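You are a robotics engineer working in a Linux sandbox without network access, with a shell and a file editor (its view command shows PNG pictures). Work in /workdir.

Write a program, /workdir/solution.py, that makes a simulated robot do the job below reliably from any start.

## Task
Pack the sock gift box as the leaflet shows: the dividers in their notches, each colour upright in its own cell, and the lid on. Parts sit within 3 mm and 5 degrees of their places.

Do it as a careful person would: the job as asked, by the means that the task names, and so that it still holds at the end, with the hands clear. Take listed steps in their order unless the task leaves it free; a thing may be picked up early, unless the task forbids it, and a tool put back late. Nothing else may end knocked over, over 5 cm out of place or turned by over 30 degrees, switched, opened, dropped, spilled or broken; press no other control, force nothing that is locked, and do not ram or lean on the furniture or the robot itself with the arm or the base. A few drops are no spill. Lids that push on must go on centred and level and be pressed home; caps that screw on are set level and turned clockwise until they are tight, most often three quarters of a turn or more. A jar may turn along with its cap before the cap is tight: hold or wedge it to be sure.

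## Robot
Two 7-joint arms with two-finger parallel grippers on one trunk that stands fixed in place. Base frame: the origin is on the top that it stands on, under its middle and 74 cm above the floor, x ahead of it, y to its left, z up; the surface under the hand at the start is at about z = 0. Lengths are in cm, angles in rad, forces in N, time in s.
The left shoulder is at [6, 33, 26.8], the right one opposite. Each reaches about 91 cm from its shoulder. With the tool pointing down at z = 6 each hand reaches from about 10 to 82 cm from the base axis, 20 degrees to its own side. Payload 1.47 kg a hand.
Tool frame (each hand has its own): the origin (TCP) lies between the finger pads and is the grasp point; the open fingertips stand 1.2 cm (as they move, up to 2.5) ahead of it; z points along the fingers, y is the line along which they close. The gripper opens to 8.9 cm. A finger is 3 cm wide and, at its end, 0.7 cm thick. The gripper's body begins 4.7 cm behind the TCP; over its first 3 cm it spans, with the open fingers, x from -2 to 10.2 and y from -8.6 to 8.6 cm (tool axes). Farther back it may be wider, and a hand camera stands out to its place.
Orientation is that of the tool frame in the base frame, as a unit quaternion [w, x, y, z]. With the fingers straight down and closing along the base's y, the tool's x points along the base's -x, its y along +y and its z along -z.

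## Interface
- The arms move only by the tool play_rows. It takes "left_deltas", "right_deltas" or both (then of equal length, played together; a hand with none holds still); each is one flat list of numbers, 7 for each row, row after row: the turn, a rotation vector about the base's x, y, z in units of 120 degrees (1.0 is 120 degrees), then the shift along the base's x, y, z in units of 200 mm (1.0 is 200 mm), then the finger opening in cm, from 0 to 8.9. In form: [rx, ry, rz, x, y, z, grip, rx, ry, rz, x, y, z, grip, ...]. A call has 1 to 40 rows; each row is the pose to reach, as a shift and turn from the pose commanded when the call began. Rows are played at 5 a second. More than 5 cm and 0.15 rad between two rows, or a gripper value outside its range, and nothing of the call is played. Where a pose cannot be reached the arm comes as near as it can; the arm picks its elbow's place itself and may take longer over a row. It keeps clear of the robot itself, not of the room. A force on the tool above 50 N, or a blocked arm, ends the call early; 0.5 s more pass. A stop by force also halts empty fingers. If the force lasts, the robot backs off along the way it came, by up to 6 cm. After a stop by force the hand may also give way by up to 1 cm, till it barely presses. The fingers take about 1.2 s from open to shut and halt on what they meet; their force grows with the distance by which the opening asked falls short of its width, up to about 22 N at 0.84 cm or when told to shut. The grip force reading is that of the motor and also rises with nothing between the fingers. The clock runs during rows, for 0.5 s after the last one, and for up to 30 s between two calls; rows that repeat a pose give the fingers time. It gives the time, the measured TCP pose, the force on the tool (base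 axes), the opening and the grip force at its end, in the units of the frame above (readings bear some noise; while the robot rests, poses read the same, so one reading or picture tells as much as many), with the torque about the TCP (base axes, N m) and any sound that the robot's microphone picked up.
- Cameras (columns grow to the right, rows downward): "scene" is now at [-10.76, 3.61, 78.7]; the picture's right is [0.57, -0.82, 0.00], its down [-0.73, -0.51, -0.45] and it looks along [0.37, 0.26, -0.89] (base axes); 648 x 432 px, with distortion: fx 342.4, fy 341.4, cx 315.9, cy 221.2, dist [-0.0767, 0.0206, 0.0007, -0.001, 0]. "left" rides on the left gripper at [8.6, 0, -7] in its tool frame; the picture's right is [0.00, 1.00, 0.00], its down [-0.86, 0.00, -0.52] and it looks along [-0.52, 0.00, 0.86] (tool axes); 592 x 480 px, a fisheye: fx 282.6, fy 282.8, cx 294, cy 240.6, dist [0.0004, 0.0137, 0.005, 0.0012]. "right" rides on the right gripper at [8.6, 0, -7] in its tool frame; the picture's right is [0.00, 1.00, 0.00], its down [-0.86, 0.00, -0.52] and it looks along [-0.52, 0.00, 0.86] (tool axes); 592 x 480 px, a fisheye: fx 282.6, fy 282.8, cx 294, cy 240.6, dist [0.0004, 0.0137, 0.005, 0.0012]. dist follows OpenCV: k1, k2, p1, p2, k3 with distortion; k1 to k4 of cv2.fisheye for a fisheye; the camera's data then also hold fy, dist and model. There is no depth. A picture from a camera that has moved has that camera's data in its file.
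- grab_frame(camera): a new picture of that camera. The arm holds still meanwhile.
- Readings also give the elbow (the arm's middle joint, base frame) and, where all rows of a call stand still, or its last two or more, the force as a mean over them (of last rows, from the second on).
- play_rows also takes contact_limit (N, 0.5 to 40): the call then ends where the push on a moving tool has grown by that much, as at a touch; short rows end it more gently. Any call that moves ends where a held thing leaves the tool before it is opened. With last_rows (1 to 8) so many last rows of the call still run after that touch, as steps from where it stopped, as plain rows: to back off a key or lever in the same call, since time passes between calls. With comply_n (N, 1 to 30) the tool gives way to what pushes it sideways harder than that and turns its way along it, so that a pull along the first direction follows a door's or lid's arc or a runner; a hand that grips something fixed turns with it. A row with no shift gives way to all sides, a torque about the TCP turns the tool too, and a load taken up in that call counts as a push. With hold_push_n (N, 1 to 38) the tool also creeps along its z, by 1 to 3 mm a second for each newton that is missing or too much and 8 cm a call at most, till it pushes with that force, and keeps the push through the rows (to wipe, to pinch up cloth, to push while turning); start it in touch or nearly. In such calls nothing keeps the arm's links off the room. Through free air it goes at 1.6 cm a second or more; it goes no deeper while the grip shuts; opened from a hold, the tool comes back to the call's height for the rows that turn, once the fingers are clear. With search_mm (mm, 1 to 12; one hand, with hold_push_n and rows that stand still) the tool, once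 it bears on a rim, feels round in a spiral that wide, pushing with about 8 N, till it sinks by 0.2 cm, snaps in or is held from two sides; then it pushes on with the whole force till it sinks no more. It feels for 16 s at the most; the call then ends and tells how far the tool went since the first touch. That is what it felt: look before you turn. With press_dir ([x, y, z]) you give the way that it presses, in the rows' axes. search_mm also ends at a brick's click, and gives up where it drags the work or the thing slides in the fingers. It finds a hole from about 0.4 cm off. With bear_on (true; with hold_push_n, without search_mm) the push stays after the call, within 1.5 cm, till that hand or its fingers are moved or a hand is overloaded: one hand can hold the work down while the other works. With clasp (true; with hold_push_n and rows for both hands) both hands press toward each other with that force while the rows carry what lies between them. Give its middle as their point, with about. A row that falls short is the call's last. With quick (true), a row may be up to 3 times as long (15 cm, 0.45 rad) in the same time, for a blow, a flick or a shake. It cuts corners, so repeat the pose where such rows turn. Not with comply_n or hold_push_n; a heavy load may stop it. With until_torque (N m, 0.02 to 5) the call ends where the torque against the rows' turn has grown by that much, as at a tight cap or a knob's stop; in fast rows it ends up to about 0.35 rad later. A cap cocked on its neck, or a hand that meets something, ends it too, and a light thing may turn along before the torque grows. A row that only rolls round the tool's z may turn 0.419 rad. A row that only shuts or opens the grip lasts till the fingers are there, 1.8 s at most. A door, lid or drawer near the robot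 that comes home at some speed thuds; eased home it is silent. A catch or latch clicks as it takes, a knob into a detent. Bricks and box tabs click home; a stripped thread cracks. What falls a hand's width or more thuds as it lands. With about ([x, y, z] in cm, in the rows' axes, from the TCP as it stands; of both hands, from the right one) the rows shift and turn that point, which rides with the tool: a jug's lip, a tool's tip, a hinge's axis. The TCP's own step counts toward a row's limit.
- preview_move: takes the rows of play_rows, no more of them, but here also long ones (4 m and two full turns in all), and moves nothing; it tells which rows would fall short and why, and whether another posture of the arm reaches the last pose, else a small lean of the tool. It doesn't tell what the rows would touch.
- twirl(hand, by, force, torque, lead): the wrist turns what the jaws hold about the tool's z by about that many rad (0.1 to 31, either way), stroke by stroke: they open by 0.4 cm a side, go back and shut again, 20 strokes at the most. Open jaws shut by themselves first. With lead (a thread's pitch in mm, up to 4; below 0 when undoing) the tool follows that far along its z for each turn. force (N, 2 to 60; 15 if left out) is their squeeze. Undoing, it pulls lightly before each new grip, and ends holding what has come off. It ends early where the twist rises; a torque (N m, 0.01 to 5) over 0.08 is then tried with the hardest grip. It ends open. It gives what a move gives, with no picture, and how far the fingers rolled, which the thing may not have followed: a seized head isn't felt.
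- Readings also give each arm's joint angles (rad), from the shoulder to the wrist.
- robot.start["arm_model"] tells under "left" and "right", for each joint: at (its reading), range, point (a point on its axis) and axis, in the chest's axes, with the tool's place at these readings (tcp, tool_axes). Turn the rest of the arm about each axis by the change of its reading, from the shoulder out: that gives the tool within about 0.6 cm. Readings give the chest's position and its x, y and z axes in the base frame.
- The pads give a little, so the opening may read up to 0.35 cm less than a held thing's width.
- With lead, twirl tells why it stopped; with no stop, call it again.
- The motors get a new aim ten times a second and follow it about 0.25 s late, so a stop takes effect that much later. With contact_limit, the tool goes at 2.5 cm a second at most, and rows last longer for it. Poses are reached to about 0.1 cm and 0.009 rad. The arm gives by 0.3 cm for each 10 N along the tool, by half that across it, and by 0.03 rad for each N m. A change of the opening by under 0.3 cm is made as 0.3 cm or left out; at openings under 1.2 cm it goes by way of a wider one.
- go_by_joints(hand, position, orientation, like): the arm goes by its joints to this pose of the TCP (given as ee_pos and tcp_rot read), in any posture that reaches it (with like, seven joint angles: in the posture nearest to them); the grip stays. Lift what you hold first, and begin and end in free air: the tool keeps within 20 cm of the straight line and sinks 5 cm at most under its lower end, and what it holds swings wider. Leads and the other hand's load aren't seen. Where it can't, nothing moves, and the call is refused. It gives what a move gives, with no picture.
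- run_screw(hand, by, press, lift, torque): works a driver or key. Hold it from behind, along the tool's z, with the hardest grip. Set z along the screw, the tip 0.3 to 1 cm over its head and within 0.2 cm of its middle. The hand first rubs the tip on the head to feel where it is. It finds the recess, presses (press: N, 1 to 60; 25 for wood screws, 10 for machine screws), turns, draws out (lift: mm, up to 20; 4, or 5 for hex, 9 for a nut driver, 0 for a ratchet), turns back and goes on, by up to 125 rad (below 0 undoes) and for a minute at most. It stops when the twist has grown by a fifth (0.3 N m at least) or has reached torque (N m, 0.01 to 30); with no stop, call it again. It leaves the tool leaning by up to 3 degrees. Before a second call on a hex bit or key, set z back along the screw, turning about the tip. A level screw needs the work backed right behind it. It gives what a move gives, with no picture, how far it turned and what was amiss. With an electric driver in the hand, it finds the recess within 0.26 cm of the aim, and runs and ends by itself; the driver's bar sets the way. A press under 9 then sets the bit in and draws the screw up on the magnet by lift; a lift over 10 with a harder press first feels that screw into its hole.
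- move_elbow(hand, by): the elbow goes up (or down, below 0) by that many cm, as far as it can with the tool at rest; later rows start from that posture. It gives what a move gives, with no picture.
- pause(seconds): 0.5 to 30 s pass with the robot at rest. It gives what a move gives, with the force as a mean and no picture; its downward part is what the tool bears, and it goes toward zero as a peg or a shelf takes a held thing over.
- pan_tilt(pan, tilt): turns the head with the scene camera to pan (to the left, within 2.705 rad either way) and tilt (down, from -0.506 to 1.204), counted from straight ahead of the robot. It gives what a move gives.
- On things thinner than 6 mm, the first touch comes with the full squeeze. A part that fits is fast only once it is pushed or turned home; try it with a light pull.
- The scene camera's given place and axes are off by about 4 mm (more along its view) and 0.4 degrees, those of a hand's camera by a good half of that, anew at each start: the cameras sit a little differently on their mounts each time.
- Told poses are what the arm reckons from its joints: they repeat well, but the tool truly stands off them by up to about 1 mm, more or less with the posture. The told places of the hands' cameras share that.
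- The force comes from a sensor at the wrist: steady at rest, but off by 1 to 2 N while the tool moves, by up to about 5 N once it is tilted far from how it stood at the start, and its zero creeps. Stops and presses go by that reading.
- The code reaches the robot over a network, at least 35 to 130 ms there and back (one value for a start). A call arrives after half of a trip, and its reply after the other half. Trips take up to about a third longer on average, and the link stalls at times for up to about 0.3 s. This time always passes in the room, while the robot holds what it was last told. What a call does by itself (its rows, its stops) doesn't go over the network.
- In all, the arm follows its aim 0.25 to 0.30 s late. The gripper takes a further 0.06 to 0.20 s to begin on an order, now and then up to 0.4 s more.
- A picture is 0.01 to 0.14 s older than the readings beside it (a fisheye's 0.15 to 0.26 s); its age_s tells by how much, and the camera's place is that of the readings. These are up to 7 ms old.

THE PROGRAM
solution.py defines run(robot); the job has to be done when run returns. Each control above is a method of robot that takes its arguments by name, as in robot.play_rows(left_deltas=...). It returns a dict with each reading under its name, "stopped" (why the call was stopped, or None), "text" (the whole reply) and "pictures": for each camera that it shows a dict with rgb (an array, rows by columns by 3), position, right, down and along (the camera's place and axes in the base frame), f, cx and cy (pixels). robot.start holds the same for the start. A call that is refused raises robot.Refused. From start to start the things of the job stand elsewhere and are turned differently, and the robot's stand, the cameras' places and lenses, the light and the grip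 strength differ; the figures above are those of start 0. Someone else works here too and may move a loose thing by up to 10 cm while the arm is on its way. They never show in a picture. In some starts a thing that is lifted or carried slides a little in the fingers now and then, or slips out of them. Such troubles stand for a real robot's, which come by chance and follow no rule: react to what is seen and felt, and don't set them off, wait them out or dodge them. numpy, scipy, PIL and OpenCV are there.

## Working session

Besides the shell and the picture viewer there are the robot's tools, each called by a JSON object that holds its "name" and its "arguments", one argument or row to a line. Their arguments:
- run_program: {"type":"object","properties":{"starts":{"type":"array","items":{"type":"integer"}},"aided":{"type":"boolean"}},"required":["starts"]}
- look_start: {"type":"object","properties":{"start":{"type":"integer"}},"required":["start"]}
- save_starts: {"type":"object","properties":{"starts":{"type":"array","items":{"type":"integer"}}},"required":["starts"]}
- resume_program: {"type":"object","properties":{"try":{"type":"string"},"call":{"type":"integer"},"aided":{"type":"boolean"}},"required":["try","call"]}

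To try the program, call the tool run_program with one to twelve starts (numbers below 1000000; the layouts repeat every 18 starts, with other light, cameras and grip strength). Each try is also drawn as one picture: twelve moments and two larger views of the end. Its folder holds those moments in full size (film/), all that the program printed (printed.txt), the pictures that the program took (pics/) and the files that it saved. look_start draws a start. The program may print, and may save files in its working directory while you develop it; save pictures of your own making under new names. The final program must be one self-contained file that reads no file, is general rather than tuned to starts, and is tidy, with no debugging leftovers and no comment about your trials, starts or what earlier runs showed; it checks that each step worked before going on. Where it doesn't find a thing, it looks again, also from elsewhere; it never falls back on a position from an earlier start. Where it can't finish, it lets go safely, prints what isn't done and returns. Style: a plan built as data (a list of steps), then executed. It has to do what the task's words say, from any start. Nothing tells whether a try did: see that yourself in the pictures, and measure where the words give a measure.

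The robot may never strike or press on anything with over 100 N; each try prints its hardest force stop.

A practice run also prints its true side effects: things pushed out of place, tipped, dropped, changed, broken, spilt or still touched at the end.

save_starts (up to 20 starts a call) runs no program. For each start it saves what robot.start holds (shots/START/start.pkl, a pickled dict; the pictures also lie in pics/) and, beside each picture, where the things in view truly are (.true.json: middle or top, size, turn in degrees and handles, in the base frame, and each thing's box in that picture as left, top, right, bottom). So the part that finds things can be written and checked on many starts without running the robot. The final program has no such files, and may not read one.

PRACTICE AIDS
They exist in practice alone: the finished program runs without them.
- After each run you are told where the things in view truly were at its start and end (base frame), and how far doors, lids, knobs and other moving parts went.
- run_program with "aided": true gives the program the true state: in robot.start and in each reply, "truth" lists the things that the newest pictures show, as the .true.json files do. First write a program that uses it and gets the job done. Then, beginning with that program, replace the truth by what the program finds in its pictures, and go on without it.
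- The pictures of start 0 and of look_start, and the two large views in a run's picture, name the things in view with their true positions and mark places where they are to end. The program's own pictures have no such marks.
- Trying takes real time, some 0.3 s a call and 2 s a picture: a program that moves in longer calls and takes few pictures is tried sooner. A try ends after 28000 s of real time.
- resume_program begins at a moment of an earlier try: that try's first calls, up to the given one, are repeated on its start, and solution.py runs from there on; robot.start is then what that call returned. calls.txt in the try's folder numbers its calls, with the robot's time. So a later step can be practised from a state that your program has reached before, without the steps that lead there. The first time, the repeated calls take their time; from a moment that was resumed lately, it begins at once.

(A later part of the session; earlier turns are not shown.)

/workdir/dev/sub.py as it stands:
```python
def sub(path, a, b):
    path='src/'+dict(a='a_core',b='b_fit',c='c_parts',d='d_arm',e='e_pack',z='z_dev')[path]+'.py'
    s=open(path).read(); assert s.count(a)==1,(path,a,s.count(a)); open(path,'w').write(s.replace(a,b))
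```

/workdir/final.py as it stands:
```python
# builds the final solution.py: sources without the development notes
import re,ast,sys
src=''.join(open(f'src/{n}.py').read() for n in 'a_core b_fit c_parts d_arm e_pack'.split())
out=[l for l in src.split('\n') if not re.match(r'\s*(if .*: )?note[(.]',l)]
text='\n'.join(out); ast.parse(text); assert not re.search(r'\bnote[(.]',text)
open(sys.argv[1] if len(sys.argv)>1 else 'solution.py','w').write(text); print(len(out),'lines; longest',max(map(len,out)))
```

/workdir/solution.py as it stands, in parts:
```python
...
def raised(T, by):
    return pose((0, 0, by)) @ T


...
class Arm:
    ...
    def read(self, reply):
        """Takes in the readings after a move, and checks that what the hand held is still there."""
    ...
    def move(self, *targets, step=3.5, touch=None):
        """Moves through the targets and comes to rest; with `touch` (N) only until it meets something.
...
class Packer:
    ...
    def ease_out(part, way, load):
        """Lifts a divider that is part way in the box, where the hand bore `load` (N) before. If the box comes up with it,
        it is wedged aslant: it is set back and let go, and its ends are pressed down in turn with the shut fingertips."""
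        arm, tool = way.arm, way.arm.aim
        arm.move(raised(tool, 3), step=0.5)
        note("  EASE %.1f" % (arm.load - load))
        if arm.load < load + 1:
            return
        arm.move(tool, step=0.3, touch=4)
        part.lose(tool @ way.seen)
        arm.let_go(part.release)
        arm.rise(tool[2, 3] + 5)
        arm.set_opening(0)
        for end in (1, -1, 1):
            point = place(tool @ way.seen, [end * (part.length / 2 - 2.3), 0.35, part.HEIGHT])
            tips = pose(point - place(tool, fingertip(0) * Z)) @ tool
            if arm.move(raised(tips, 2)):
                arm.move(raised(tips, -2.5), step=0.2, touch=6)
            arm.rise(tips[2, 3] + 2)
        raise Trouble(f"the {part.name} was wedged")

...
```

```bash
cd /workdir && python - <<'E'
exec(open('dev/sub.py').read())
sub('e',"arm.move(raised(tips, -2.5), step=0.2, touch=6)","arm.move(raised(tips, -2.5), step=0.2, touch=10)")
E
cp -r src src_v13 && python final.py && python -m pyflakes solution.py 2>/dev/null; python - <<'E'
import ast,re
s=open('/workdir/solution.py').read()
t=ast.parse(s)
names=[]
for n in ast.walk(t):
    if isinstance(n,(ast.FunctionDef,ast.ClassDef)): names.append(n.name)
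    if isinstance(n,ast.Assign):
        for tg in n.targets:
            for m in ast.walk(tg):
                if isinstance(m,ast.Name) and m.id.isupper(): names.append(m.id)
                if isinstance(m,ast.Attribute): names.append(m.attr)
for n in sorted(set(names)):
    c=len(re.findall(r'\b'+n+r'\b',s))
    if c<2: print('unused',n)
E
sed -n 40,420p solution.py
```

```text
1806 lines; longest 156


def inverse(T):
    return np.linalg.inv(T)


def place(T, points):
    return np.asarray(points, float) @ T[:3, :3].T + T[:3, 3]


def place_all(poses, points):
    """The points as each of many poses places them."""
    return points @ poses[:, :3, :3].transpose(0, 2, 1) + poses[:, None, :3, 3]


def changed(T, frame, changes):
    """T shifted and turned in that frame by each row of `changes`."""
    steps = np.tile(np.eye(4), (len(changes), 1, 1))
    steps[:, :3, 3], steps[:, :3, :3] = changes[:, :3], Rotation.from_rotvec(changes[:, 3:]).as_matrix()
    return frame @ steps @ inverse(frame) @ T


def turn_of(T):
    return Rotation.from_matrix(T[:3, :3]).as_rotvec()


def yaw_of(T):
    return np.arctan2(T[1, 0], T[0, 0])


def tilt_of(T):
    """The angle between T's z axis and straight up."""
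    return np.arccos(np.clip(T[2, 2], -1, 1))


def raised(T, by):
    return pose((0, 0, by)) @ T


def backed(T, by):
    return T @ pose((0, 0, -by))


def apart(A, B):
    """Distance (cm) and angle (rad) between two poses."""
    return np.linalg.norm(A[:3, 3] - B[:3, 3]), np.linalg.norm(turn_of(A @ inverse(B)))


def turned_alike(A, B):
    return (A[:3, :3] * B[:3, :3]).sum() > 1 + 2 * np.cos(0.4)


def between(A, B, share):
    change = inverse(A) @ B
    return A @ pose(share * change[:3, 3], share * turn_of(change))


def tool_down(x, y, z, heading=0.0, lean=0.0):
    """Fingers down; the hand camera looks along the heading, and the fingers lean that way."""
    return flat(x, y, z, heading) @ pose(turn=(0, np.pi - lean, 0))


def level_grid(height, step, centre=(25, 20), half=(33, 56)):
    """Points of a level plane, by default over the table in front of the robot; rows run along x, columns along y."""
    xs, ys = (c + step * np.arange(-round(h / step), round(h / step) + 1) for c, h in zip(centre, half))
    return np.stack(np.meshgrid(xs, ys, [height], indexing="ij"), -1)[:, :, 0]


GROUND = level_grid(0, 1)


def on_map(values, points):
    """What a map laid out like GROUND holds under these points."""
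    cells = np.int32(np.round(points[:, :2] - GROUND[0, 0, :2]))
    return values[tuple(np.clip(cells, 0, np.subtract(values.shape, 1)).T)]


# ------------------------------------------------------------ the hand (cm, tool frame)

WIDE = 8.9      # the widest opening
WRIST = 25.0    # how far the wrist lies behind the grasp point
CLEAR = 17.0    # at this height of the grasp point, the fingers pass over everything


def lattice(*axes):
    return np.array(list(itertools.product(*axes)), float)


def fingertip(opening):
    return 2.5 - 1.3 * (max(opening, 0) / WIDE) ** 2.5


def finger_pieces(opening):
    """Points on the convex pieces of both fingers: tip, shank and link."""
    tip, inner, across = fingertip(opening), opening / 2, (-1.5, 0, 1.5)
    pieces = [lattice(across, (inner, inner + 0.7), (tip, tip - 0.9, tip - 1.7)),
              lattice(across, (inner, inner + 1.15), (tip - 1.7, tip - 3.3, tip - 5)),
              np.vstack([lattice(across, (inner + 0.3, inner + 1.9), [tip - 4.5]),
                         lattice(across, (inner + 0.3, max(5.5, inner + 4)), [-4.7])])]
    return [piece * [1, side, 1] for piece in pieces for side in (1, -1)]


HAND_BODY = np.vstack([lattice((-2, 2), (-8.6, -4, 0, 4, 8.6), (-4.7, -7.7)), lattice((6, 10.2), (-2.5, 2.5), (-4.7, -9)),
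                       lattice((-4, 4), (-4, 4), (-10, -17, -WRIST))])


# ------------------------------------------------------------------ pictures


class Eye:
    """What is learnt about one camera: how it sits on its mount and how it shows the table."""

    def __init__(self):
        self.mount = np.zeros(6)
        self.table = None


class View:
    """One picture. Its colours are taken relative to the table's, which cancels light and colour cast."""

    def __init__(self, picture, eye, fingers=()):
        self.lens, self.eye, self.on_hand = picture, eye, picture["model"] == "fisheye"
        self.told = np.eye(4)
        axes = np.array([picture["right"], picture["down"], picture["along"]], float).T
        self.told[:3, :3] = Rotation.from_matrix(axes).as_matrix()
        self.told[:3, 3] = picture["position"]
        raw = cv2.GaussianBlur(picture["rgb"].astype(np.float32), (0, 0), 0.6) + 1
        self.shows = self._unhidden(raw.shape[:2], fingers)
        self.rgb = raw / self._table_colour(raw)
        self.tone = self._tone(self.rgb)
        bright = np.log(self.rgb.sum(-1))
        self.relief = (bright - cv2.GaussianBlur(bright, (0, 0), 3)) * self.shows

    def _unhidden(self, shape, fingers):
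        """1 where the picture shows the room, 0 where it shows the camera's own hand or the rim of its lens."""
        shows = np.ones(shape, np.float32)
        for piece in fingers:
            cv2.fillConvexPoly(shows, cv2.convexHull(np.int32(self.project(piece).round())), 0)
        if self.on_hand:
            rows, columns = np.indices(shape)
            shows[np.hypot(columns - self.lens["cx"], rows - self.lens["cy"]) > 1.08 * self.lens["f"]] = 0
            shows[rows > self.lens["cy"] + 0.6 * self.lens["f"]] = 0
        return cv2.erode(shows, np.ones((7, 7)), borderValue=0)

    @staticmethod
    def _tone(rgb):
        """Log ratios red : green and green : blue, and log brightness."""
        r, g, b = np.moveaxis(np.log(rgb), -1, 0)
        return np.stack([r - g, g - b, (r + g + b) / 3], -1)

    def _table_colour(self, raw):
        eye = self.eye
        seen = self.at(raw, level_grid(0, 0.5, (28, 20), (26, 46))).reshape(-1, 3)
        seen = seen[seen.min(1) > 8]
        hue = self._tone(seen)[:, :2]
        if eye.table is None:
            browns = np.arange(0.12, 0.6, 0.02)
            count = cv2.GaussianBlur(np.histogram2d(*hue.T, bins=[browns, browns])[0], (0, 0), 1)
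            commonest = browns[list(np.unravel_index(count.argmax(), count.shape))] + 0.01
            eye.table = np.median(seen[np.abs(hue - commonest).max(1) < 0.05], 0)
        bare = seen[np.abs(hue - self._tone(eye.table)[:2]).max(1) < 0.06]
        gain = np.median(bare.sum(1)) / eye.table.sum() if len(bare) > 200 else 1.0
        return (eye.table * gain).astype(np.float32)

    def camera(self, mount=None):
        mount = self.eye.mount if mount is None else mount
        return self.told @ pose(mount[:3], mount[3:])

    def position(self):
        return self.camera()[:3, 3]

    def project(self, points, camera=None):
        camera = self.camera() if camera is None else camera
        x, y, z = np.moveaxis((points - camera[:3, 3]) @ camera[:3, :3], -1, 0)
        lens = self.lens
        k = lens["dist"]
        if lens["model"] == "fisheye":
            r = np.maximum(np.hypot(x, y), 1e-9)
            t = np.minimum(np.arctan2(r, z), 1.5)
            s = t * (1 + t ** 2 * (k[0] + t ** 2 * (k[1] + t ** 2 * (k[2] + t ** 2 * k[3])))) / r
            u, v = x * s, y * s
        else:
            a, b = x / np.maximum(z, 1e-3), y / np.maximum(z, 1e-3)
            r2 = np.minimum(a * a + b * b, 3.0)
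            s = 1 + r2 * (k[0] + r2 * (k[1] + r2 * k[4]))
            u = a * s + 2 * k[2] * a * b + k[3] * (r2 + 2 * a * a)
            v = b * s + k[2] * (r2 + 2 * b * b) + 2 * k[3] * a * b
        return np.stack([lens["f"] * u + lens["cx"], lens["fy"] * v + lens["cy"]], -1)

    @staticmethod
    def sample(image, pixels):
        grid = np.clip(pixels, -9, 2000).astype(np.float32)
        grid = grid.reshape(-1, pixels.shape[-2], 2)
        out = cv2.remap(image, grid, None, cv2.INTER_LINEAR)
        return out.reshape(pixels.shape[:-1] + image.shape[2:])

    def at(self, image, points):
        """The image's values where these points of the room show."""
        return self.sample(image, self.project(points))

    def from_above(self, image, height, step):
        """The image laid onto the level plane at that height."""
        return self.at(image, level_grid(height, step))

    def like(self, colour, strength=1):
        """How well each pixel matches a colour of that strength, from 0 to 1."""
        mean, spread = np.float32(TONES[colour]) * np.float32([strength, strength, 1])
        return self.shows * np.exp(-(((self.tone - mean) / spread) ** 2).sum(-1) ** 2 / 4)


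# -------------------------------------------------- fitting outlines to pictures
# An outline is an array (n, 3, 3): points on edges, each with a neighbour along
# its edge and a neighbour just outside the face that the edge bounds.


def edge(a, b, outward, step=0.35):
    a, b = np.array(a, float), np.array(b, float)
    n = max(2, int(np.linalg.norm(b - a) / step))
    points = a + (np.arange(n)[:, None] + 0.5) / n * (b - a)
    return np.stack([points, points + 0.05 * unit(b - a), points + 0.05 * np.array(outward, float)], 1)


def strip(a, b, width, step=0.35):
    """Both long edges of a level strip."""
    a, b = np.array(a, float), np.array(b, float)
    side = np.cross(Z, unit(b - a))
    return np.concatenate([edge(a + s * width / 2 * side, b + s * width / 2 * side, s * side, step) for s in (1, -1)])


def crosswise(outline):
    """Which points lie on edges that do not run along x."""
    return np.abs(outline[:, 1, 0] - outline[:, 0, 0]) < 0.01


class Evidence:
    """An outline in one picture. `model(x)` gives the outline in the base frame and the camera's pose
    for the unknowns x. The grey `field` falls across the edges, by `contrast` at least."""

    def __init__(self, view, field, model, contrast=0.12):
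        self.view, self.field, self.model, self.contrast = view, field, model, contrast

    def seek(self, x, reach):
        """Looks for each edge within `reach` pixels of where x puts it."""
        at, along, out = np.moveaxis(self.view.project(*self.model(x)), 1, 0)
        along = unit(along - at)
        normal = along[:, ::-1] * [1, -1]
        self.normal = normal * np.where(((out - at) * normal).sum(1) < 0, -1, 1)[:, None]
        steps = np.arange(-reach - 1.5, reach + 1.6, 0.5)
        line = at[:, None] + steps[:, None] * self.normal[:, None]
        values = sum(self.view.sample(self.field, line + s * along[:, None]) for s in (-1, 0, 1)) / 3
        fall, steps = values[:, :-4] - values[:, 4:], steps[2:-2]
        peak = (fall[:, 1:-1] >= fall[:, :-2]) & (fall[:, 1:-1] > fall[:, 2:])
        strength = peak * np.minimum(fall[:, 1:-1], 4 * self.contrast)
        best = (strength / (1 + (steps[1:-1] / reach) ** 2)).argmax(1) + 1
        before, top, after = (fall[np.arange(len(at)), best + d] for d in (-1, 0, 1))
        offset = steps[best] + 0.25 * np.clip((after - before) / np.maximum(2 * top - before - after, 1e-6), -1, 1)
        self.inside = self.view.sample(self.view.shows, at) > 0.5
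        self.found = self.inside & (strength[np.arange(len(at)), best - 1] > self.contrast)
        self.marks = at + offset[:, None] * self.normal

    def misses(self, x):
        outline, camera = self.model(x)
        return ((self.view.project(outline[:, 0], camera) - self.marks) * self.normal).sum(1)

    def hits(self, x):
        return self.found & (np.abs(self.misses(x)) < 1.0)


def fit(evidence, spread, reaches=(7, 4, 2, 2), start=None):
    """The unknowns that lay all outlines onto their edges; `spread` is how far from zero each may well be."""
    spread = np.array(spread, float)
    x = np.zeros(len(spread)) if start is None else np.array(start, float)
    for reach in reaches:
        for e in evidence:
            e.seek(x, reach)
        found = np.concatenate([e.found for e in evidence])
        misses = lambda x: np.concatenate([e.misses(x) for e in evidence])[found]
        r = misses(x)
        slope = np.stack([(misses(x + d) - r) / 1e-4 for d in 1e-4 * np.eye(len(x))], 1)
        step = np.zeros(len(x))
        for scale in reach * np.array([0.6, 0.4, 0.3, 0.25, 0.25]):
            weighted = slope.T / (1 + ((r + slope @ step) / scale) ** 2) ** 2
            step = -np.linalg.solve(weighted @ slope + np.diag(spread ** -2), weighted @ r + x / spread ** 2)
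        x = x + step
    return x


def align(edges, views, guess, frame, spread, starts=((0,) * 6,), reach=9):
    """The pose near the guess that suits the pictures best, and how well they bear it out, from 0 to 1.

    The pose may shift and turn in `frame` by about `spread`. `edges(view, pose)` gives an outline and its field,
    which is searched within `reach` pixels."""
    free = np.flatnonzero(spread)
    basis, spread = np.eye(6)[free], np.array(spread)[free]

    def moved(x):
        change = x @ basis
        return frame @ pose(change[:3], change[3:]) @ inverse(frame) @ guess

    def evidence_in(view, outline, field):
        return Evidence(view, field, lambda x: (place(moved(x), outline), view.camera()), 0.1)

    shown = [edges(view, guess) for view in views]
    evidence = [evidence_in(view, *both) for view, both in zip(views, shown)]
    across = np.concatenate([crosswise(outline) for outline, _ in shown])
    results = []
    for start in starts:
        x = fit(evidence[:1], spread, [r for r in (9, 5) if r <= reach], basis @ start)
        x = fit(evidence, spread, [r for r in (6, 4, 3, 2, 2) if r <= reach], x)
        hits, inside = np.concatenate([e.hits(x) for e in evidence]), np.concatenate([e.inside for e in evidence])
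        sides, ends = (hits[m].sum() / max(inside[m].sum(), least) for m, least in ((~across, 20), (across, 8)))
        results.append((sides + ends / 2, moved(x), min(sides, 2.2 * ends) if across.any() else sides))
    return max(results, key=lambda result: result[0])[1:]


def sweep(score, guess, frame, spans, steps):
    """The best pose and its score, on a grid of shifts and turns in that frame and then on finer ones round the best."""
    counts, steps = np.round(np.divide(spans, steps)), np.array(steps, float)
    for _ in range(3):
        poses = changed(guess, frame, lattice(*(step * np.arange(-n, n + 1) for n, step in zip(counts, steps))))
        scores = score(poses)
        guess, counts, steps = poses[scores.argmax()], np.minimum(counts, 3), steps / 2.5
    return guess, scores.max()


def evolve(score, poses):
    """The best pose and its score, found by scattering ever closer round the best of a crowd of poses."""
    chance = np.random.default_rng(0)
    for reach in np.tile(np.geomspace(0.8, 0.04, 12), 2):
        best = poses[np.argsort(score(poses))[-40:]]
        changes = chance.normal(size=(800, 6)) * chance.random((800, 6)) * reach * [2, 1, 1, 0.8, 0.25, 0.25]
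        changes[:, 1] += changes[:, 3] * chance.choice([-1.9, 0, 1.9], 800)    # some roll round an edge
        poses = np.concatenate([best, np.repeat(best, 20, 0) @ changed(np.eye(4), np.eye(4), changes)])
    scores = score(poses)
    return poses[scores.argmax()], scores.max()


def search(layers, free, pattern, size, step, yaws):
    """The best match of a pattern in images laid out by View.from_above, as a pose on the table and a score.

    Only what a map marks as `free` counts. `pattern(u, v)` gives, for each image, its weights at points of
    its own frame within `size` of its middle."""
    layers = [layer * cv2.resize(np.float32(free), layer.shape[::-1]) for layer in layers]
    gx, gy, _ = np.moveaxis(level_grid(0, step, (0, 0), (size, size)), -1, 0)
    places, matches = level_grid(0, step).reshape(-1, 3), []
    for yaw in yaws:
        c, s = np.cos(yaw), np.sin(yaw)
        score = sum(cv2.filter2D(np.float32(layer), -1, np.float32(kernel), borderType=cv2.BORDER_CONSTANT)
                    for layer, kernel in zip(layers, pattern(c * gx + s * gy, c * gy - s * gx)))
        matches.append((flat(*places[score.argmax()], yaw), score.max()))
    return max(matches, key=lambda match: match[1])


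def share(mask):
    """Weights that take the mean over a mask."""
    return mask / max(mask.sum(), 1e-6)


def off_rectangle(u, v, half_u, half_v):
    """Distance outside a rectangle, negative inside."""
    du, dv = np.abs(u) - half_u, np.abs(v) - half_v
    return np.hypot(np.maximum(du, 0), np.maximum(dv, 0)) + np.minimum(np.maximum(du, dv), 0)


def likeness(samples, reference):
    """How closely each set of samples (points by channels) follows the reference, from 0 to 1."""
    a, b = samples - samples.mean(-2, keepdims=True), unit(reference - reference.mean())
    return np.linalg.norm(b @ a, axis=-1) / np.sqrt((a * a).sum((-1, -2)) + 1e-6)


def thin_lines(view, field, height, step):
    """Where the field stands out in lines up to about 6 mm wide, seen from above."""
    fine = view.from_above(field, height, step / 3)
    lines = cv2.morphologyEx(fine, cv2.MORPH_TOPHAT, cv2.getStructuringElement(cv2.MORPH_ELLIPSE, (9, 9)))
    lines = cv2.dilate(np.clip(lines / 0.45, 0, 1), np.ones((3, 3)))
    return cv2.resize(lines, level_grid(height, step).shape[1::-1], interpolation=cv2.INTER_AREA)


# --------------------------------------------------------------- the parts (cm)
# Each part's frame lies in the middle of its underside, x along its length. The box's y points away from the robot.
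# A shape is (half length, half width, rounding, height); a solid is a pose with a shape.
```

{"name": "run_program", "arguments": {
  "starts": [145,146,147,148,149,150,151,152,153,154,155,156],
  "aided": false
}}

```text
start 145: the program ran to its end; ended at 908 s after 471 calls; force stops 0; side effects: none; picture: runs/056_start145/film.png
truly, at the start (base frame, cm): sock box middle [26.8, 31.5, 2.2], turned -91.0 degrees; long divider middle [27.1, 57.1, 3.1], turned -115.0 degrees; short divider middle [17.9, 61.4, 3.1], turned -115.0 degrees; short divider middle [21.0, 60.0, 3.1], turned -115.0 degrees; short divider middle [24.1, 58.6, 3.1], turned -115.0 degrees; red sock roll middle [33.0, -8.9, 3.1], turned -94.0 degrees; orange sock roll middle [20.0, -5.8, 3.1], turned -44.0 degrees; yellow sock roll middle [38.2, -0.3, 3.1], turned -9.0 degrees; green sock roll middle [18.9, 12.7, 3.1], turned 27.0 degrees; white sock roll middle [30.0, 11.9, 3.1], turned 106.0 degrees; blue sock roll middle [46.9, 13.5, 3.1], turned 145.0 degrees; pink sock roll middle [10.8, 3.6, 3.1], turned -171.0 degrees; purple sock roll middle [28.7, 3.5, 3.1], turned -104.0 degrees; sock box lid middle [43.3, 34.2, 3.2], turned -97.0 degrees; taped stock carton middle [58.0, -21.0, 6.5], turned -88.0 degrees; slotted block middle [22.5, 59.3, 1.2], turned -115.0 degrees
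truly, at the end (base frame, cm): sock box middle [25.7, 32.0, 2.2], turned -90.0 degrees; long divider middle [25.8, 32.1, 2.3], turned -90.0 degrees; short divider middle [25.7, 37.9, 2.3], turned -180.0 degrees; short divider middle [25.7, 32.1, 2.3], turned -180.0 degrees; short divider middle [25.8, 26.2, 2.3], turned -180.0 degrees; red sock roll middle [28.5, 40.8, 3.5], turned 27.0 degrees; orange sock roll middle [28.6, 35.0, 3.5], turned -36.0 degrees; yellow sock roll middle [28.6, 29.3, 3.5], turned -9.0 degrees; green sock roll middle [28.6, 23.4, 3.5], turned 57.0 degrees; white sock roll middle [22.8, 40.8, 3.5], turned 167.0 degrees; blue sock roll middle [22.9, 35.0, 3.5], turned 85.0 degrees; pink sock roll middle [22.9, 29.2, 3.5], turned 129.0 degrees; purple sock roll middle [22.8, 23.4, 3.5], turned -88.0 degrees; sock box lid middle [25.8, 32.0, 6.2], turned -90.0 degrees; slotted block middle [22.4, 59.3, 1.2], turned -115.0 degrees; taped stock carton middle [58.0, -21.0, 6.5], turned -88.0 degrees
The box is packed and closed.

start 146: the program ran to its end; ended at 752 s after 375 calls; force stops 0; side effects: none; picture: runs/056_start146/film.png
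truly, at the start (base frame, cm): sock box middle [22.9, 26.6, 2.2], turned -79.0 degrees; long divider middle [37.7, 56.5, 3.1], turned -90.0 degrees; short divider middle [27.5, 56.5, 3.1], turned -90.0 degrees; short divider middle [30.9, 56.5, 3.1], turned -90.0 degrees; short divider middle [34.3, 56.5, 3.1], turned -90.0 degrees; red sock roll middle [39.7, -10.8, 3.1], turned -105.0 degrees; orange sock roll middle [25.5, -13.0, 3.1], turned -80.0 degrees; yellow sock roll middle [40.3, -2.3, 3.1], turned 14.0 degrees; green sock roll middle [16.9, 8.9, 3.1], turned 74.0 degrees; white sock roll middle [30.4, 7.5, 3.1], turned 98.0 degrees; blue sock roll middle [38.8, 6.5, 3.1], turned 161.0 degrees; pink sock roll middle [11.8, -1.3, 3.1], turned -153.0 degrees; purple sock roll middle [23.6, -4.4, 3.1], turned -151.0 degrees; sock box lid middle [42.3, 26.2, 3.2], turned -93.0 degrees; leaflet middle [62.4, 25.0, 13.3], turned -90.0 degrees; taped stock carton middle [58.0, -26.0, 6.5], turned -88.0 degrees
truly, at the end (base frame, cm): sock box middle [23.9, 27.4, 2.2], turned -79.0 degrees; long divider middle [24.0, 27.4, 2.3], turned -79.0 degrees; short divider middle [22.9, 33.1, 2.3], turned -169.0 degrees; short divider middle [24.0, 27.4, 2.3], turned -169.0 degrees; short divider middle [25.0, 21.7, 2.3], turned 11.0 degrees; red sock roll middle [25.2, 36.3, 3.5], turned 41.0 degrees; orange sock roll middle [26.2, 30.8, 3.5], turned -54.0 degrees; yellow sock roll middle [27.3, 25.1, 3.5], turned 40.0 degrees; green sock roll middle [28.4, 19.5, 3.5], turned 69.0 degrees; white sock roll middle [19.5, 35.4, 3.5], turned 154.0 degrees; blue sock roll middle [20.6, 29.8, 3.5], turned -174.0 degrees; pink sock roll middle [21.6, 24.1, 3.5], turned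 173.0 degrees; purple sock roll middle [22.7, 18.4, 3.5], turned -141.0 degrees; sock box lid middle [23.9, 27.4, 6.2], turned -80.0 degrees; slotted block middle [32.5, 56.5, 1.2], turned -90.0 degrees; taped stock carton middle [58.0, -26.0, 6.5], turned -88.0 degrees
The box is packed and closed.

start 147: the program ran to its end; ended at 794 s after 395 calls; force stops 0; side effects: none; picture: runs/056_start147/film.png
truly, at the start (base frame, cm): sock box middle [23.2, 15.5, 2.2], turned -95.0 degrees; long divider middle [35.5, 44.6, 3.1], turned -92.0 degrees; short divider middle [25.3, 44.9, 3.1], turned -92.0 degrees; short divider middle [28.7, 44.8, 3.1], turned -92.0 degrees; short divider middle [32.1, 44.7, 3.1], turned -92.0 degrees; red sock roll middle [37.0, -20.8, 3.1], turned -75.0 degrees; orange sock roll middle [9.0, -8.1, 3.1], turned -51.0 degrees; yellow sock roll middle [40.1, -12.5, 3.1], turned 22.0 degrees; green sock roll middle [21.1, -2.5, 3.1], turned 43.0 degrees; white sock roll middle [29.9, -1.4, 3.1], turned 96.0 degrees; blue sock roll middle [42.1, -1.3, 3.1], turned 170.0 degrees; pink sock roll middle [21.3, -12.9, 3.1], turned 169.0 degrees; purple sock roll middle [30.0, -12.8, 3.1], turned -115.0 degrees; sock box lid middle [40.4, 17.7, 3.2], turned -91.0 degrees; leaflet middle [60.6, 12.4, 13.3], turned -90.0 degrees; slotted block middle [30.4, 44.7, 1.2], turned -92.0 degrees
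truly, at the end (base frame, cm): sock box middle [22.1, 15.3, 2.2], turned -94.0 degrees; long divider middle [22.2, 15.3, 2.3], turned 86.0 degrees; short divider middle [22.6, 21.1, 2.3], turned 176.0 degrees; short divider middle [21.7, 9.6, 2.3], turned 176.0 degrees; short divider middle [22.2, 15.3, 2.3], turned 176.0 degrees; red sock roll middle [25.8, 23.8, 3.5], turned -65.0 degrees; orange sock roll middle [25.3, 18.0, 3.5], turned -70.0 degrees; yellow sock roll middle [24.8, 12.2, 3.5], turned 63.0 degrees; green sock roll middle [24.3, 6.4, 3.5], turned 39.0 degrees; white sock roll middle [19.9, 24.2, 3.5], turned 122.0 degrees; blue sock roll middle [19.4, 18.4, 3.5], turned 46.0 degrees; pink sock roll middle [19.1, 12.6, 3.5], turned -165.0 degrees; purple sock roll middle [18.6, 6.9, 3.5], turned -89.0 degrees; sock box lid middle [22.1, 15.3, 6.2], turned -95.0 degrees; taped stock carton middle [58.0, -36.0, 6.5], turned -88.0 degrees; slotted block middle [30.3, 44.7, 1.2], turned -91.0 degrees
The box is packed and closed.

start 148: the program ran to its end; ended at 764 s after 352 calls; force stops 0; side effects: none; picture: runs/056_start148/film.png
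truly, at the start (base frame, cm): sock box middle [25.5, 20.0, 2.2], turned -90.0 degrees; long divider middle [23.4, 45.3, 3.1], turned -72.0 degrees; short divider middle [13.7, 42.2, 3.1], turned -72.0 degrees; short divider middle [17.0, 43.2, 3.1], turned -72.0 degrees; short divider middle [20.2, 44.3, 3.1], turned -72.0 degrees; red sock roll middle [30.4, -15.7, 3.1], turned -75.0 degrees; orange sock roll middle [21.1, -14.2, 3.1], turned -61.0 degrees; yellow sock roll middle [45.9, -3.4, 3.1], turned -8.0 degrees; green sock roll middle [11.8, 1.7, 3.1], turned 17.0 degrees; white sock roll middle [26.4, 2.1, 3.1], turned 125.0 degrees; blue sock roll middle [44.6, 8.3, 3.1], turned 142.0 degrees; pink sock roll middle [21.7, -5.9, 3.1], turned -171.0 degrees; purple sock roll middle [35.1, -8.0, 3.1], turned -115.0 degrees; sock box lid middle [42.2, 27.2, 3.2], turned -97.0 degrees; leaflet middle [62.6, 16.7, 13.3], turned -90.0 degrees; taped stock carton middle [58.0, -31.0, 6.5], turned -88.0 degrees
truly, at the end (base frame, cm): sock box middle [24.7, 19.6, 2.2], turned -90.0 degrees; long divider middle [24.8, 19.7, 2.3], turned -90.0 degrees; short divider middle [24.7, 13.9, 2.3], turned -180.0 degrees; short divider middle [24.7, 19.6, 2.3], turned -180.0 degrees; short divider middle [24.8, 25.4, 2.3], turned -180.0 degrees; red sock roll middle [27.6, 28.3, 3.5], turned -45.0 degrees; orange sock roll middle [27.7, 22.6, 3.5], turned -46.0 degrees; yellow sock roll middle [27.7, 16.8, 3.5], turned -68.0 degrees; green sock roll middle [27.8, 11.0, 3.5], turned -58.0 degrees; white sock roll middle [21.8, 28.4, 3.5], turned 139.0 degrees; blue sock roll middle [21.9, 22.5, 3.5], turned 172.0 degrees; pink sock roll middle [21.9, 16.7, 3.5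], turned -156.0 degrees; purple sock roll middle [21.9, 11.0, 3.5], turned -84.0 degrees; sock box lid middle [24.8, 19.6, 6.2], turned -90.0 degrees; slotted block middle [18.8, 43.8, 1.2], turned -73.0 degrees; taped stock carton middle [58.0, -31.0, 6.5], turned -88.0 degrees
The box is packed and closed.

start 149: the program ran to its end; ended at 812 s after 393 calls; force stops 0; side effects: none; picture: runs/056_start149/film.png
truly, at the start (base frame, cm): sock box middle [26.6, 31.3, 2.2], turned -91.0 degrees; long divider middle [38.3, 61.4, 3.1], turned -87.0 degrees; short divider middle [28.1, 60.9, 3.1], turned -87.0 degrees; short divider middle [31.5, 61.0, 3.1], turned -87.0 degrees; short divider middle [34.9, 61.2, 3.1], turned -87.0 degrees; red sock roll middle [34.5, -4.4, 3.1], turned -105.0 degrees; orange sock roll middle [24.3, -4.9, 3.1], turned -23.0 degrees; yellow sock roll middle [47.5, 3.9, 3.1], turned -15.0 degrees; green sock roll middle [10.6, 15.4, 3.1], turned 30.0 degrees; white sock roll middle [26.8, 11.7, 3.1], turned 98.0 degrees; blue sock roll middle [40.7, 13.7, 3.1], turned 123.0 degrees; pink sock roll middle [15.9, 3.2, 3.1], turned 155.0 degrees; purple sock roll middle [37.0, 5.3, 3.1], turned -126.0 degrees; sock box lid middle [42.5, 32.0, 3.2], turned -90.0 degrees; leaflet middle [61.0, 29.9, 13.3], turned -90.0 degrees; taped stock carton middle [58.0, -21.0, 6.5], turned -88.0 degrees
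truly, at the end (base frame, cm): sock box middle [25.7, 31.9, 2.2], turned -90.0 degrees; long divider middle [25.8, 31.9, 2.3], turned -90.0 degrees; short divider middle [25.8, 37.7, 2.3], turned 179.0 degrees; short divider middle [25.7, 31.8, 2.3], turned 180.0 degrees; short divider middle [25.7, 26.1, 2.3], turned 0.0 degrees; red sock roll middle [28.8, 40.5, 3.5], turned -16.0 degrees; orange sock roll middle [28.6, 34.7, 3.5], turned -9.0 degrees; yellow sock roll middle [28.7, 28.9, 3.5], turned -1.0 degrees; green sock roll middle [28.6, 23.1, 3.5], turned 75.0 degrees; white sock roll middle [22.9, 40.6, 3.5], turned 172.0 degrees; blue sock roll middle [22.9, 34.8, 3.5], turned 123.0 degrees; pink sock roll middle [22.8, 29.0, 3.5], turned 139.0 degrees; purple sock roll middle [22.7, 23.3, 3.5], turned -111.0 degrees; sock box lid middle [25.8, 31.8, 6.2], turned -91.0 degrees; slotted block middle [33.4, 61.1, 1.2], turned -87.0 degrees; taped stock carton middle [58.0, -21.0, 6.5], turned -88.0 degrees
The box is packed and closed.

start 150: the program ran to its end; ended at 796 s after 382 calls; force stops 0; side effects: none; picture: runs/056_start150/film.png
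truly, at the start (base frame, cm): sock box middle [24.2, 20.1, 2.2], turned -80.0 degrees; long divider middle [22.9, 46.3, 3.1], turned -126.0 degrees; short divider middle [14.7, 52.3, 3.1], turned -126.0 degrees; short divider middle [17.4, 50.3, 3.1], turned -126.0 degrees; short divider middle [20.2, 48.3, 3.1], turned -126.0 degrees; red sock roll middle [35.9, -16.5, 3.1], turned -72.0 degrees; orange sock roll middle [27.2, -14.8, 3.1], turned -59.0 degrees; yellow sock roll middle [47.8, -1.6, 3.1], turned 7.0 degrees; green sock roll middle [10.2, 2.8, 3.1], turned 73.0 degrees; white sock roll middle [29.5, 2.6, 3.1], turned 95.0 degrees; blue sock roll middle [43.7, 7.8, 3.1], turned 165.0 degrees; pink sock roll middle [11.9, -8.0, 3.1], turned 155.0 degrees; purple sock roll middle [30.0, -5.6, 3.1], turned -105.0 degrees; sock box lid middle [42.3, 25.3, 3.2], turned -90.0 degrees; leaflet middle [61.9, 18.4, 13.3], turned -91.0 degrees; slotted block middle [18.8, 49.3, 1.2], turned -126.0 degrees
truly, at the end (base frame, cm): sock box middle [24.5, 20.3, 2.2], turned -81.0 degrees; long divider middle [24.5, 20.3, 2.3], turned 99.0 degrees; short divider middle [23.6, 26.1, 2.3], turned -171.0 degrees; short divider middle [25.5, 14.6, 2.3], turned -171.0 degrees; short divider middle [24.6, 20.3, 2.3], turned -171.0 degrees; red sock roll middle [26.0, 29.3, 3.5], turned -33.0 degrees; orange sock roll middle [26.9, 23.7, 3.5], turned -35.0 degrees; yellow sock roll middle [28.0, 17.9, 3.5], turned 26.0 degrees; green sock roll middle [28.8, 12.2, 3.5], turned 6.0 degrees; white sock roll middle [20.2, 28.5, 3.5], turned 120.0 degrees; blue sock roll middle [21.2, 22.7, 3.5], turned -170.0 degrees; pink sock roll middle [22.1, 17.0, 3.5], turned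 154.0 degrees; purple sock roll middle [23.1, 11.2, 3.5], turned -82.0 degrees; sock box lid middle [24.5, 20.3, 6.2], turned -81.0 degrees; slotted block middle [18.9, 49.2, 1.2], turned -127.0 degrees; taped stock carton middle [58.0, -31.0, 6.5], turned -88.0 degrees
The box is packed and closed.

start 151: the program ran to its end; ended at 747 s after 354 calls; force stops 0; side effects: none; picture: runs/056_start151/film.png
truly, at the start (base frame, cm): sock box middle [25.0, 21.0, 2.2], turned -97.0 degrees; long divider middle [22.1, 49.5, 3.1], turned -53.0 degrees; short divider middle [14.0, 43.3, 3.1], turned -53.0 degrees; short divider middle [16.7, 45.3, 3.1], turned -53.0 degrees; short divider middle [19.4, 47.4, 3.1], turned -53.0 degrees; red sock roll middle [33.0, -14.2, 3.1], turned -95.0 degrees; orange sock roll middle [21.9, -14.0, 3.1], turned -79.0 degrees; yellow sock roll middle [45.8, -7.0, 3.1], turned 2.0 degrees; green sock roll middle [21.1, 2.8, 3.1], turned 58.0 degrees; white sock roll middle [29.5, 2.0, 3.1], turned 93.0 degrees; blue sock roll middle [42.7, 1.7, 3.1], turned 121.0 degrees; pink sock roll middle [14.0, -6.6, 3.1], turned -143.0 degrees; purple sock roll middle [30.0, -6.5, 3.1], turned -121.0 degrees; sock box lid middle [41.9, 20.9, 3.2], turned -93.0 degrees; leaflet middle [61.3, 20.3, 13.3], turned -90.0 degrees; taped stock carton middle [58.0, -31.0, 6.5], turned -88.0 degrees
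truly, at the end (base frame, cm): sock box middle [24.0, 20.7, 2.2], turned -97.0 degrees; long divider middle [24.0, 20.7, 2.3], turned -97.0 degrees; short divider middle [23.4, 15.0, 2.3], turned 174.0 degrees; short divider middle [24.1, 20.7, 2.3], turned 174.0 degrees; short divider middle [24.7, 26.5, 2.3], turned 173.0 degrees; red sock roll middle [27.9, 29.1, 3.5], turned -56.0 degrees; orange sock roll middle [27.3, 23.3, 3.5], turned -55.0 degrees; yellow sock roll middle [26.6, 17.5, 3.5], turned 25.0 degrees; green sock roll middle [26.0, 11.7, 3.5], turned 51.0 degrees; white sock roll middle [22.1, 29.8, 3.5], turned 116.0 degrees; blue sock roll middle [21.4, 24.1, 3.5], turned 115.0 degrees; pink sock roll middle [20.9, 18.3, 3.5], turned -150.0 degrees; purple sock roll middle [20.3, 12.5, 3.5], turned -97.0 degrees; sock box lid middle [24.0, 20.8, 6.2], turned -97.0 degrees; slotted block middle [18.0, 46.4, 1.2], turned -53.0 degrees; taped stock carton middle [58.0, -31.0, 6.5], turned -88.0 degrees
The box is packed and closed.

start 152: the program ran to its end; ended at 755 s after 358 calls; force stops 0; side effects: none; picture: runs/056_start152/film.png
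truly, at the start (base frame, cm): sock box middle [25.2, 23.9, 2.2], turned -90.0 degrees; long divider middle [24.5, 52.2, 3.1], turned -111.0 degrees; short divider middle [15.0, 55.8, 3.1], turned -111.0 degrees; short divider middle [18.2, 54.6, 3.1], turned -111.0 degrees; short divider middle [21.4, 53.4, 3.1], turned -111.0 degrees; red sock roll middle [36.5, -10.5, 3.1], turned -94.0 degrees; orange sock roll middle [17.3, -13.4, 3.1], turned -69.0 degrees; yellow sock roll middle [43.8, -1.4, 3.1], turned -4.0 degrees; green sock roll middle [11.9, 10.5, 3.1], turned 69.0 degrees; white sock roll middle [24.5, 6.5, 3.1], turned 94.0 degrees; blue sock roll middle [44.4, 12.5, 3.1], turned 119.0 degrees; pink sock roll middle [32.2, 6.7, 3.1], turned -173.0 degrees; purple sock roll middle [26.7, -4.9, 3.1], turned -97.0 degrees; sock box lid middle [40.9, 31.9, 3.2], turned -87.0 degrees; leaflet middle [60.6, 18.8, 13.3], turned -89.0 degrees; slotted block middle [19.8, 54.0, 1.2], turned -111.0 degrees
truly, at the end (base frame, cm): sock box middle [24.2, 24.1, 2.2], turned -89.0 degrees; long divider middle [24.2, 24.1, 2.3], turned 91.0 degrees; short divider middle [24.0, 29.9, 2.3], turned -179.0 degrees; short divider middle [24.2, 24.1, 2.3], turned -179.0 degrees; short divider middle [24.2, 18.4, 2.3], turned -179.0 degrees; red sock roll middle [26.9, 32.9, 3.5], turned -63.0 degrees; orange sock roll middle [27.1, 27.0, 3.5], turned -128.0 degrees; yellow sock roll middle [27.1, 21.3, 3.5], turned -78.0 degrees; green sock roll middle [27.2, 15.5, 3.5], turned 55.0 degrees; white sock roll middle [21.1, 32.9, 3.5], turned 125.0 degrees; blue sock roll middle [21.2, 27.1, 3.5], turned -90.0 degrees; pink sock roll middle [21.3, 21.3, 3.5],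 turned -158.0 degrees; purple sock roll middle [21.5, 15.4, 3.5], turned -80.0 degrees; sock box lid middle [24.1, 24.1, 6.2], turned -89.0 degrees; slotted block middle [19.8, 54.0, 1.2], turned -110.0 degrees; taped stock carton middle [58.0, -26.0, 6.5], turned -88.0 degrees
The box is packed and closed.

start 153: the program ran to its end; ended at 729 s after 349 calls; force stops 0; side effects: none; picture: runs/056_start153/film.png
truly, at the start (base frame, cm): sock box middle [24.8, 21.5, 2.2], turned -92.0 degrees; long divider middle [33.2, 49.3, 3.1], turned -117.0 degrees; short divider middle [24.0, 53.9, 3.1], turned -117.0 degrees; short divider middle [27.1, 52.3, 3.1], turned -117.0 degrees; short divider middle [30.1, 50.8, 3.1], turned -117.0 degrees; red sock roll middle [30.3, -16.5, 3.1], turned -116.0 degrees; orange sock roll middle [19.0, -14.9, 3.1], turned -44.0 degrees; yellow sock roll middle [38.8, -6.8, 3.1], turned 6.0 degrees; green sock roll middle [21.8, 3.0, 3.1], turned 62.0 degrees; white sock roll middle [30.0, 1.5, 3.1], turned 98.0 degrees; blue sock roll middle [41.7, 1.5, 3.1], turned 149.0 degrees; pink sock roll middle [18.4, -6.0, 3.1], turned -131.0 degrees; purple sock roll middle [27.7, -7.8, 3.1], turned -108.0 degrees; sock box lid middle [41.8, 19.9, 3.2], turned -83.0 degrees; leaflet middle [62.6, 18.1, 13.3], turned -90.0 degrees; slotted block middle [28.6, 51.6, 1.2], turned -117.0 degrees
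truly, at the end (base frame, cm): sock box middle [23.4, 21.2, 2.2], turned -92.0 degrees; long divider middle [23.4, 21.2, 2.3], turned -92.0 degrees; short divider middle [23.5, 27.1, 2.3], turned 178.0 degrees; short divider middle [23.5, 21.2, 2.3], turned 178.0 degrees; short divider middle [23.2, 15.5, 2.3], turned 178.0 degrees; red sock roll middle [26.5, 29.8, 3.5], turned -73.0 degrees; orange sock roll middle [26.4, 24.1, 3.5], turned -14.0 degrees; yellow sock roll middle [26.2, 18.3, 3.5], turned 34.0 degrees; green sock roll middle [26.1, 12.5, 3.5], turned 60.0 degrees; white sock roll middle [20.8, 30.0, 3.5], turned 111.0 degrees; blue sock roll middle [20.5, 24.3, 3.5], turned 177.0 degrees; pink sock roll middle [20.5, 18.5, 3.5], turned -118.0 degrees; purple sock roll middle [20.2, 12.7, 3.5], turned -80.0 degrees; sock box lid middle [23.4, 21.2, 6.2], turned -92.0 degrees; slotted block middle [28.7, 51.5, 1.2], turned -117.0 degrees; taped stock carton middle [58.0, -31.0, 6.5], turned -88.0 degrees
The box is packed and closed.

start 154: the program ran to its end; ended at 737 s after 350 calls; force stops 0; side effects: none; picture: runs/056_start154/film.png
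truly, at the start (base frame, cm): sock box middle [26.2, 20.3, 2.2], turned -98.0 degrees; long divider middle [37.6, 52.2, 3.1], turned -66.0 degrees; short divider middle [28.3, 48.0, 3.1], turned -66.0 degrees; short divider middle [31.4, 49.4, 3.1], turned -66.0 degrees; short divider middle [34.5, 50.8, 3.1], turned -66.0 degrees; red sock roll middle [33.5, -16.0, 3.1], turned -91.0 degrees; orange sock roll middle [12.4, -12.4, 3.1], turned -42.0 degrees; yellow sock roll middle [43.1, -8.2, 3.1], turned -1.0 degrees; green sock roll middle [10.4, 3.4, 3.1], turned 72.0 degrees; white sock roll middle [26.7, 1.9, 3.1], turned 95.0 degrees; blue sock roll middle [42.6, 2.5, 3.1], turned 173.0 degrees; pink sock roll middle [22.3, -5.3, 3.1], turned 167.0 degrees; purple sock roll middle [30.3, -6.9, 3.1], turned -138.0 degrees; sock box lid middle [42.6, 20.8, 3.2], turned -90.0 degrees; leaflet middle [61.3, 21.7, 13.3], turned -88.0 degrees; slotted block middle [33.0, 50.1, 1.2], turned -66.0 degrees
truly, at the end (base frame, cm): sock box middle [25.3, 20.1, 2.2], turned -98.0 degrees; long divider middle [25.4, 20.1, 2.3], turned 82.0 degrees; short divider middle [26.1, 25.8, 2.3], turned 172.0 degrees; short divider middle [25.4, 20.1, 2.3], turned 173.0 degrees; short divider middle [24.6, 14.3, 2.3], turned 172.0 degrees; red sock roll middle [29.4, 28.4, 3.5], turned -54.0 degrees; orange sock roll middle [28.6, 22.7, 3.5], turned -35.0 degrees; yellow sock roll middle [27.9, 16.9, 3.5], turned 21.0 degrees; green sock roll middle [27.0, 11.0, 3.5], turned 109.0 degrees; white sock roll middle [23.7, 29.2, 3.5], turned 103.0 degrees; blue sock roll middle [22.9, 23.4, 3.5], turned 165.0 degrees; pink sock roll middle [22.1, 17.7, 3.5], turned 175.0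 degrees; purple sock roll middle [21.3, 11.9, 3.5], turned -116.0 degrees; sock box lid middle [25.3, 20.0, 6.2], turned -98.0 degrees; taped stock carton middle [58.0, -31.0, 6.5], turned -88.0 degrees; slotted block middle [33.1, 50.2, 1.2], turned -65.0 degrees
The box is packed and closed.

start 155: the program ran to its end; ended at 748 s after 360 calls; force stops 0; side effects: none; picture: runs/056_start155/film.png
truly, at the start (base frame, cm): sock box middle [22.2, 21.9, 2.2], turned -80.0 degrees; long divider middle [25.8, 50.7, 3.1], turned -105.0 degrees; short divider middle [16.0, 53.4, 3.1], turned -105.0 degrees; short divider middle [19.2, 52.5, 3.1], turned -105.0 degrees; short divider middle [22.5, 51.6, 3.1], turned -105.0 degrees; red sock roll middle [33.5, -15.6, 3.1], turned -114.0 degrees; orange sock roll middle [9.8, -2.6, 3.1], turned -10.0 degrees; yellow sock roll middle [46.2, 4.7, 3.1], turned -15.0 degrees; green sock roll middle [21.8, 3.0, 3.1], turned 28.0 degrees; white sock roll middle [30.4, 4.1, 3.1], turned 94.0 degrees; blue sock roll middle [45.7, 12.9, 3.1], turned 131.0 degrees; pink sock roll middle [19.0, -5.1, 3.1], turned 177.0 degrees; purple sock roll middle [35.6, -3.6, 3.1], turned -138.0 degrees; sock box lid middle [40.1, 30.6, 3.2], turned -92.0 degrees; taped stock carton middle [58.0, -31.0, 6.5], turned -88.0 degrees; slotted block middle [20.9, 52.1, 1.2], turned -105.0 degrees
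truly, at the end (base frame, cm): sock box middle [24.0, 20.1, 2.2], turned -81.0 degrees; long divider middle [24.1, 20.1, 2.3], turned 99.0 degrees; short divider middle [23.2, 25.8, 2.3], turned -170.0 degrees; short divider middle [24.1, 20.1, 2.3], turned -171.0 degrees; short divider middle [25.0, 14.4, 2.3], turned -170.0 degrees; red sock roll middle [25.5, 29.1, 3.5], turned -75.0 degrees; orange sock roll middle [26.5, 23.5, 3.5], turned -45.0 degrees; yellow sock roll middle [27.4, 17.7, 3.5], turned -36.0 degrees; green sock roll middle [28.4, 12.0, 3.5], turned 22.0 degrees; white sock roll middle [19.8, 28.2, 3.5], turned 118.0 degrees; blue sock roll middle [20.7, 22.5, 3.5], turned -175.0 degrees; pink sock roll middle [21.7, 16.7, 3.5], turned -174.0 degrees; purple sock roll middle [22.7, 11.1, 3.5], turned -114.0 degrees; sock box lid middle [24.1, 20.0, 6.2], turned -81.0 degrees; slotted block middle [20.9, 52.1, 1.2], turned -105.0 degrees; taped stock carton middle [58.0, -31.0, 6.5], turned -88.0 degrees
The box is packed and closed.

start 156: the program ran to its end; ended at 805 s after 421 calls; force stops 0; side effects: none; picture: runs/056_start156/film.png
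truly, at the start (base frame, cm): sock box middle [24.5, 32.5, 2.2], turned -88.0 degrees; long divider middle [32.1, 60.3, 3.1], turned -77.0 degrees; short divider middle [22.1, 58.1, 3.1], turned -77.0 degrees; short divider middle [25.5, 58.8, 3.1], turned -77.0 degrees; short divider middle [28.8, 59.6, 3.1], turned -77.0 degrees; red sock roll middle [36.1, -6.6, 3.1], turned -122.0 degrees; orange sock roll middle [27.8, -6.3, 3.1], turned -74.0 degrees; yellow sock roll middle [46.1, 11.5, 3.1], turned 5.0 degrees; green sock roll middle [9.5, 20.8, 3.1], turned 82.0 degrees; white sock roll middle [24.7, 11.5, 3.1], turned 97.0 degrees; blue sock roll middle [37.7, 16.2, 3.1], turned 168.0 degrees; pink sock roll middle [16.0, 5.4, 3.1], turned -173.0 degrees; purple sock roll middle [37.6, 6.7, 3.1], turned -83.0 degrees; sock box lid middle [42.3, 34.0, 3.2], turned -90.0 degrees; slotted block middle [27.1, 59.2, 1.2], turned -77.0 degrees; leaflet middle [61.6, 32.3, 13.3], turned -92.0 degrees
truly, at the end (base frame, cm): sock box middle [24.1, 32.0, 2.2], turned -89.0 degrees; long divider middle [24.2, 32.1, 2.3], turned -89.0 degrees; short divider middle [24.1, 32.1, 2.3], turned -179.0 degrees; short divider middle [24.1, 37.9, 2.3], turned -179.0 degrees; short divider middle [24.3, 26.2, 2.3], turned -179.0 degrees; red sock roll middle [26.9, 40.8, 3.5], turned -31.0 degrees; orange sock roll middle [26.9, 35.0, 3.5], turned -57.0 degrees; yellow sock roll middle [27.1, 29.1, 3.5], turned 51.0 degrees; green sock roll middle [27.2, 23.4, 3.5], turned 158.0 degrees; white sock roll middle [21.2, 40.8, 3.5], turned 173.0 degrees; blue sock roll middle [21.3, 34.9, 3.5], turned -161.0 degrees; pink sock roll middle [21.3, 29.2, 3.5], turned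 171.0 degrees; purple sock roll middle [21.4, 23.4, 3.5], turned -77.0 degrees; sock box lid middle [24.1, 32.1, 6.2], turned -90.0 degrees; slotted block middle [27.2, 59.2, 1.2], turned -77.0 degrees; taped stock carton middle [58.0, -21.0, 6.5], turned -88.0 degrees
The box is packed and closed.
```

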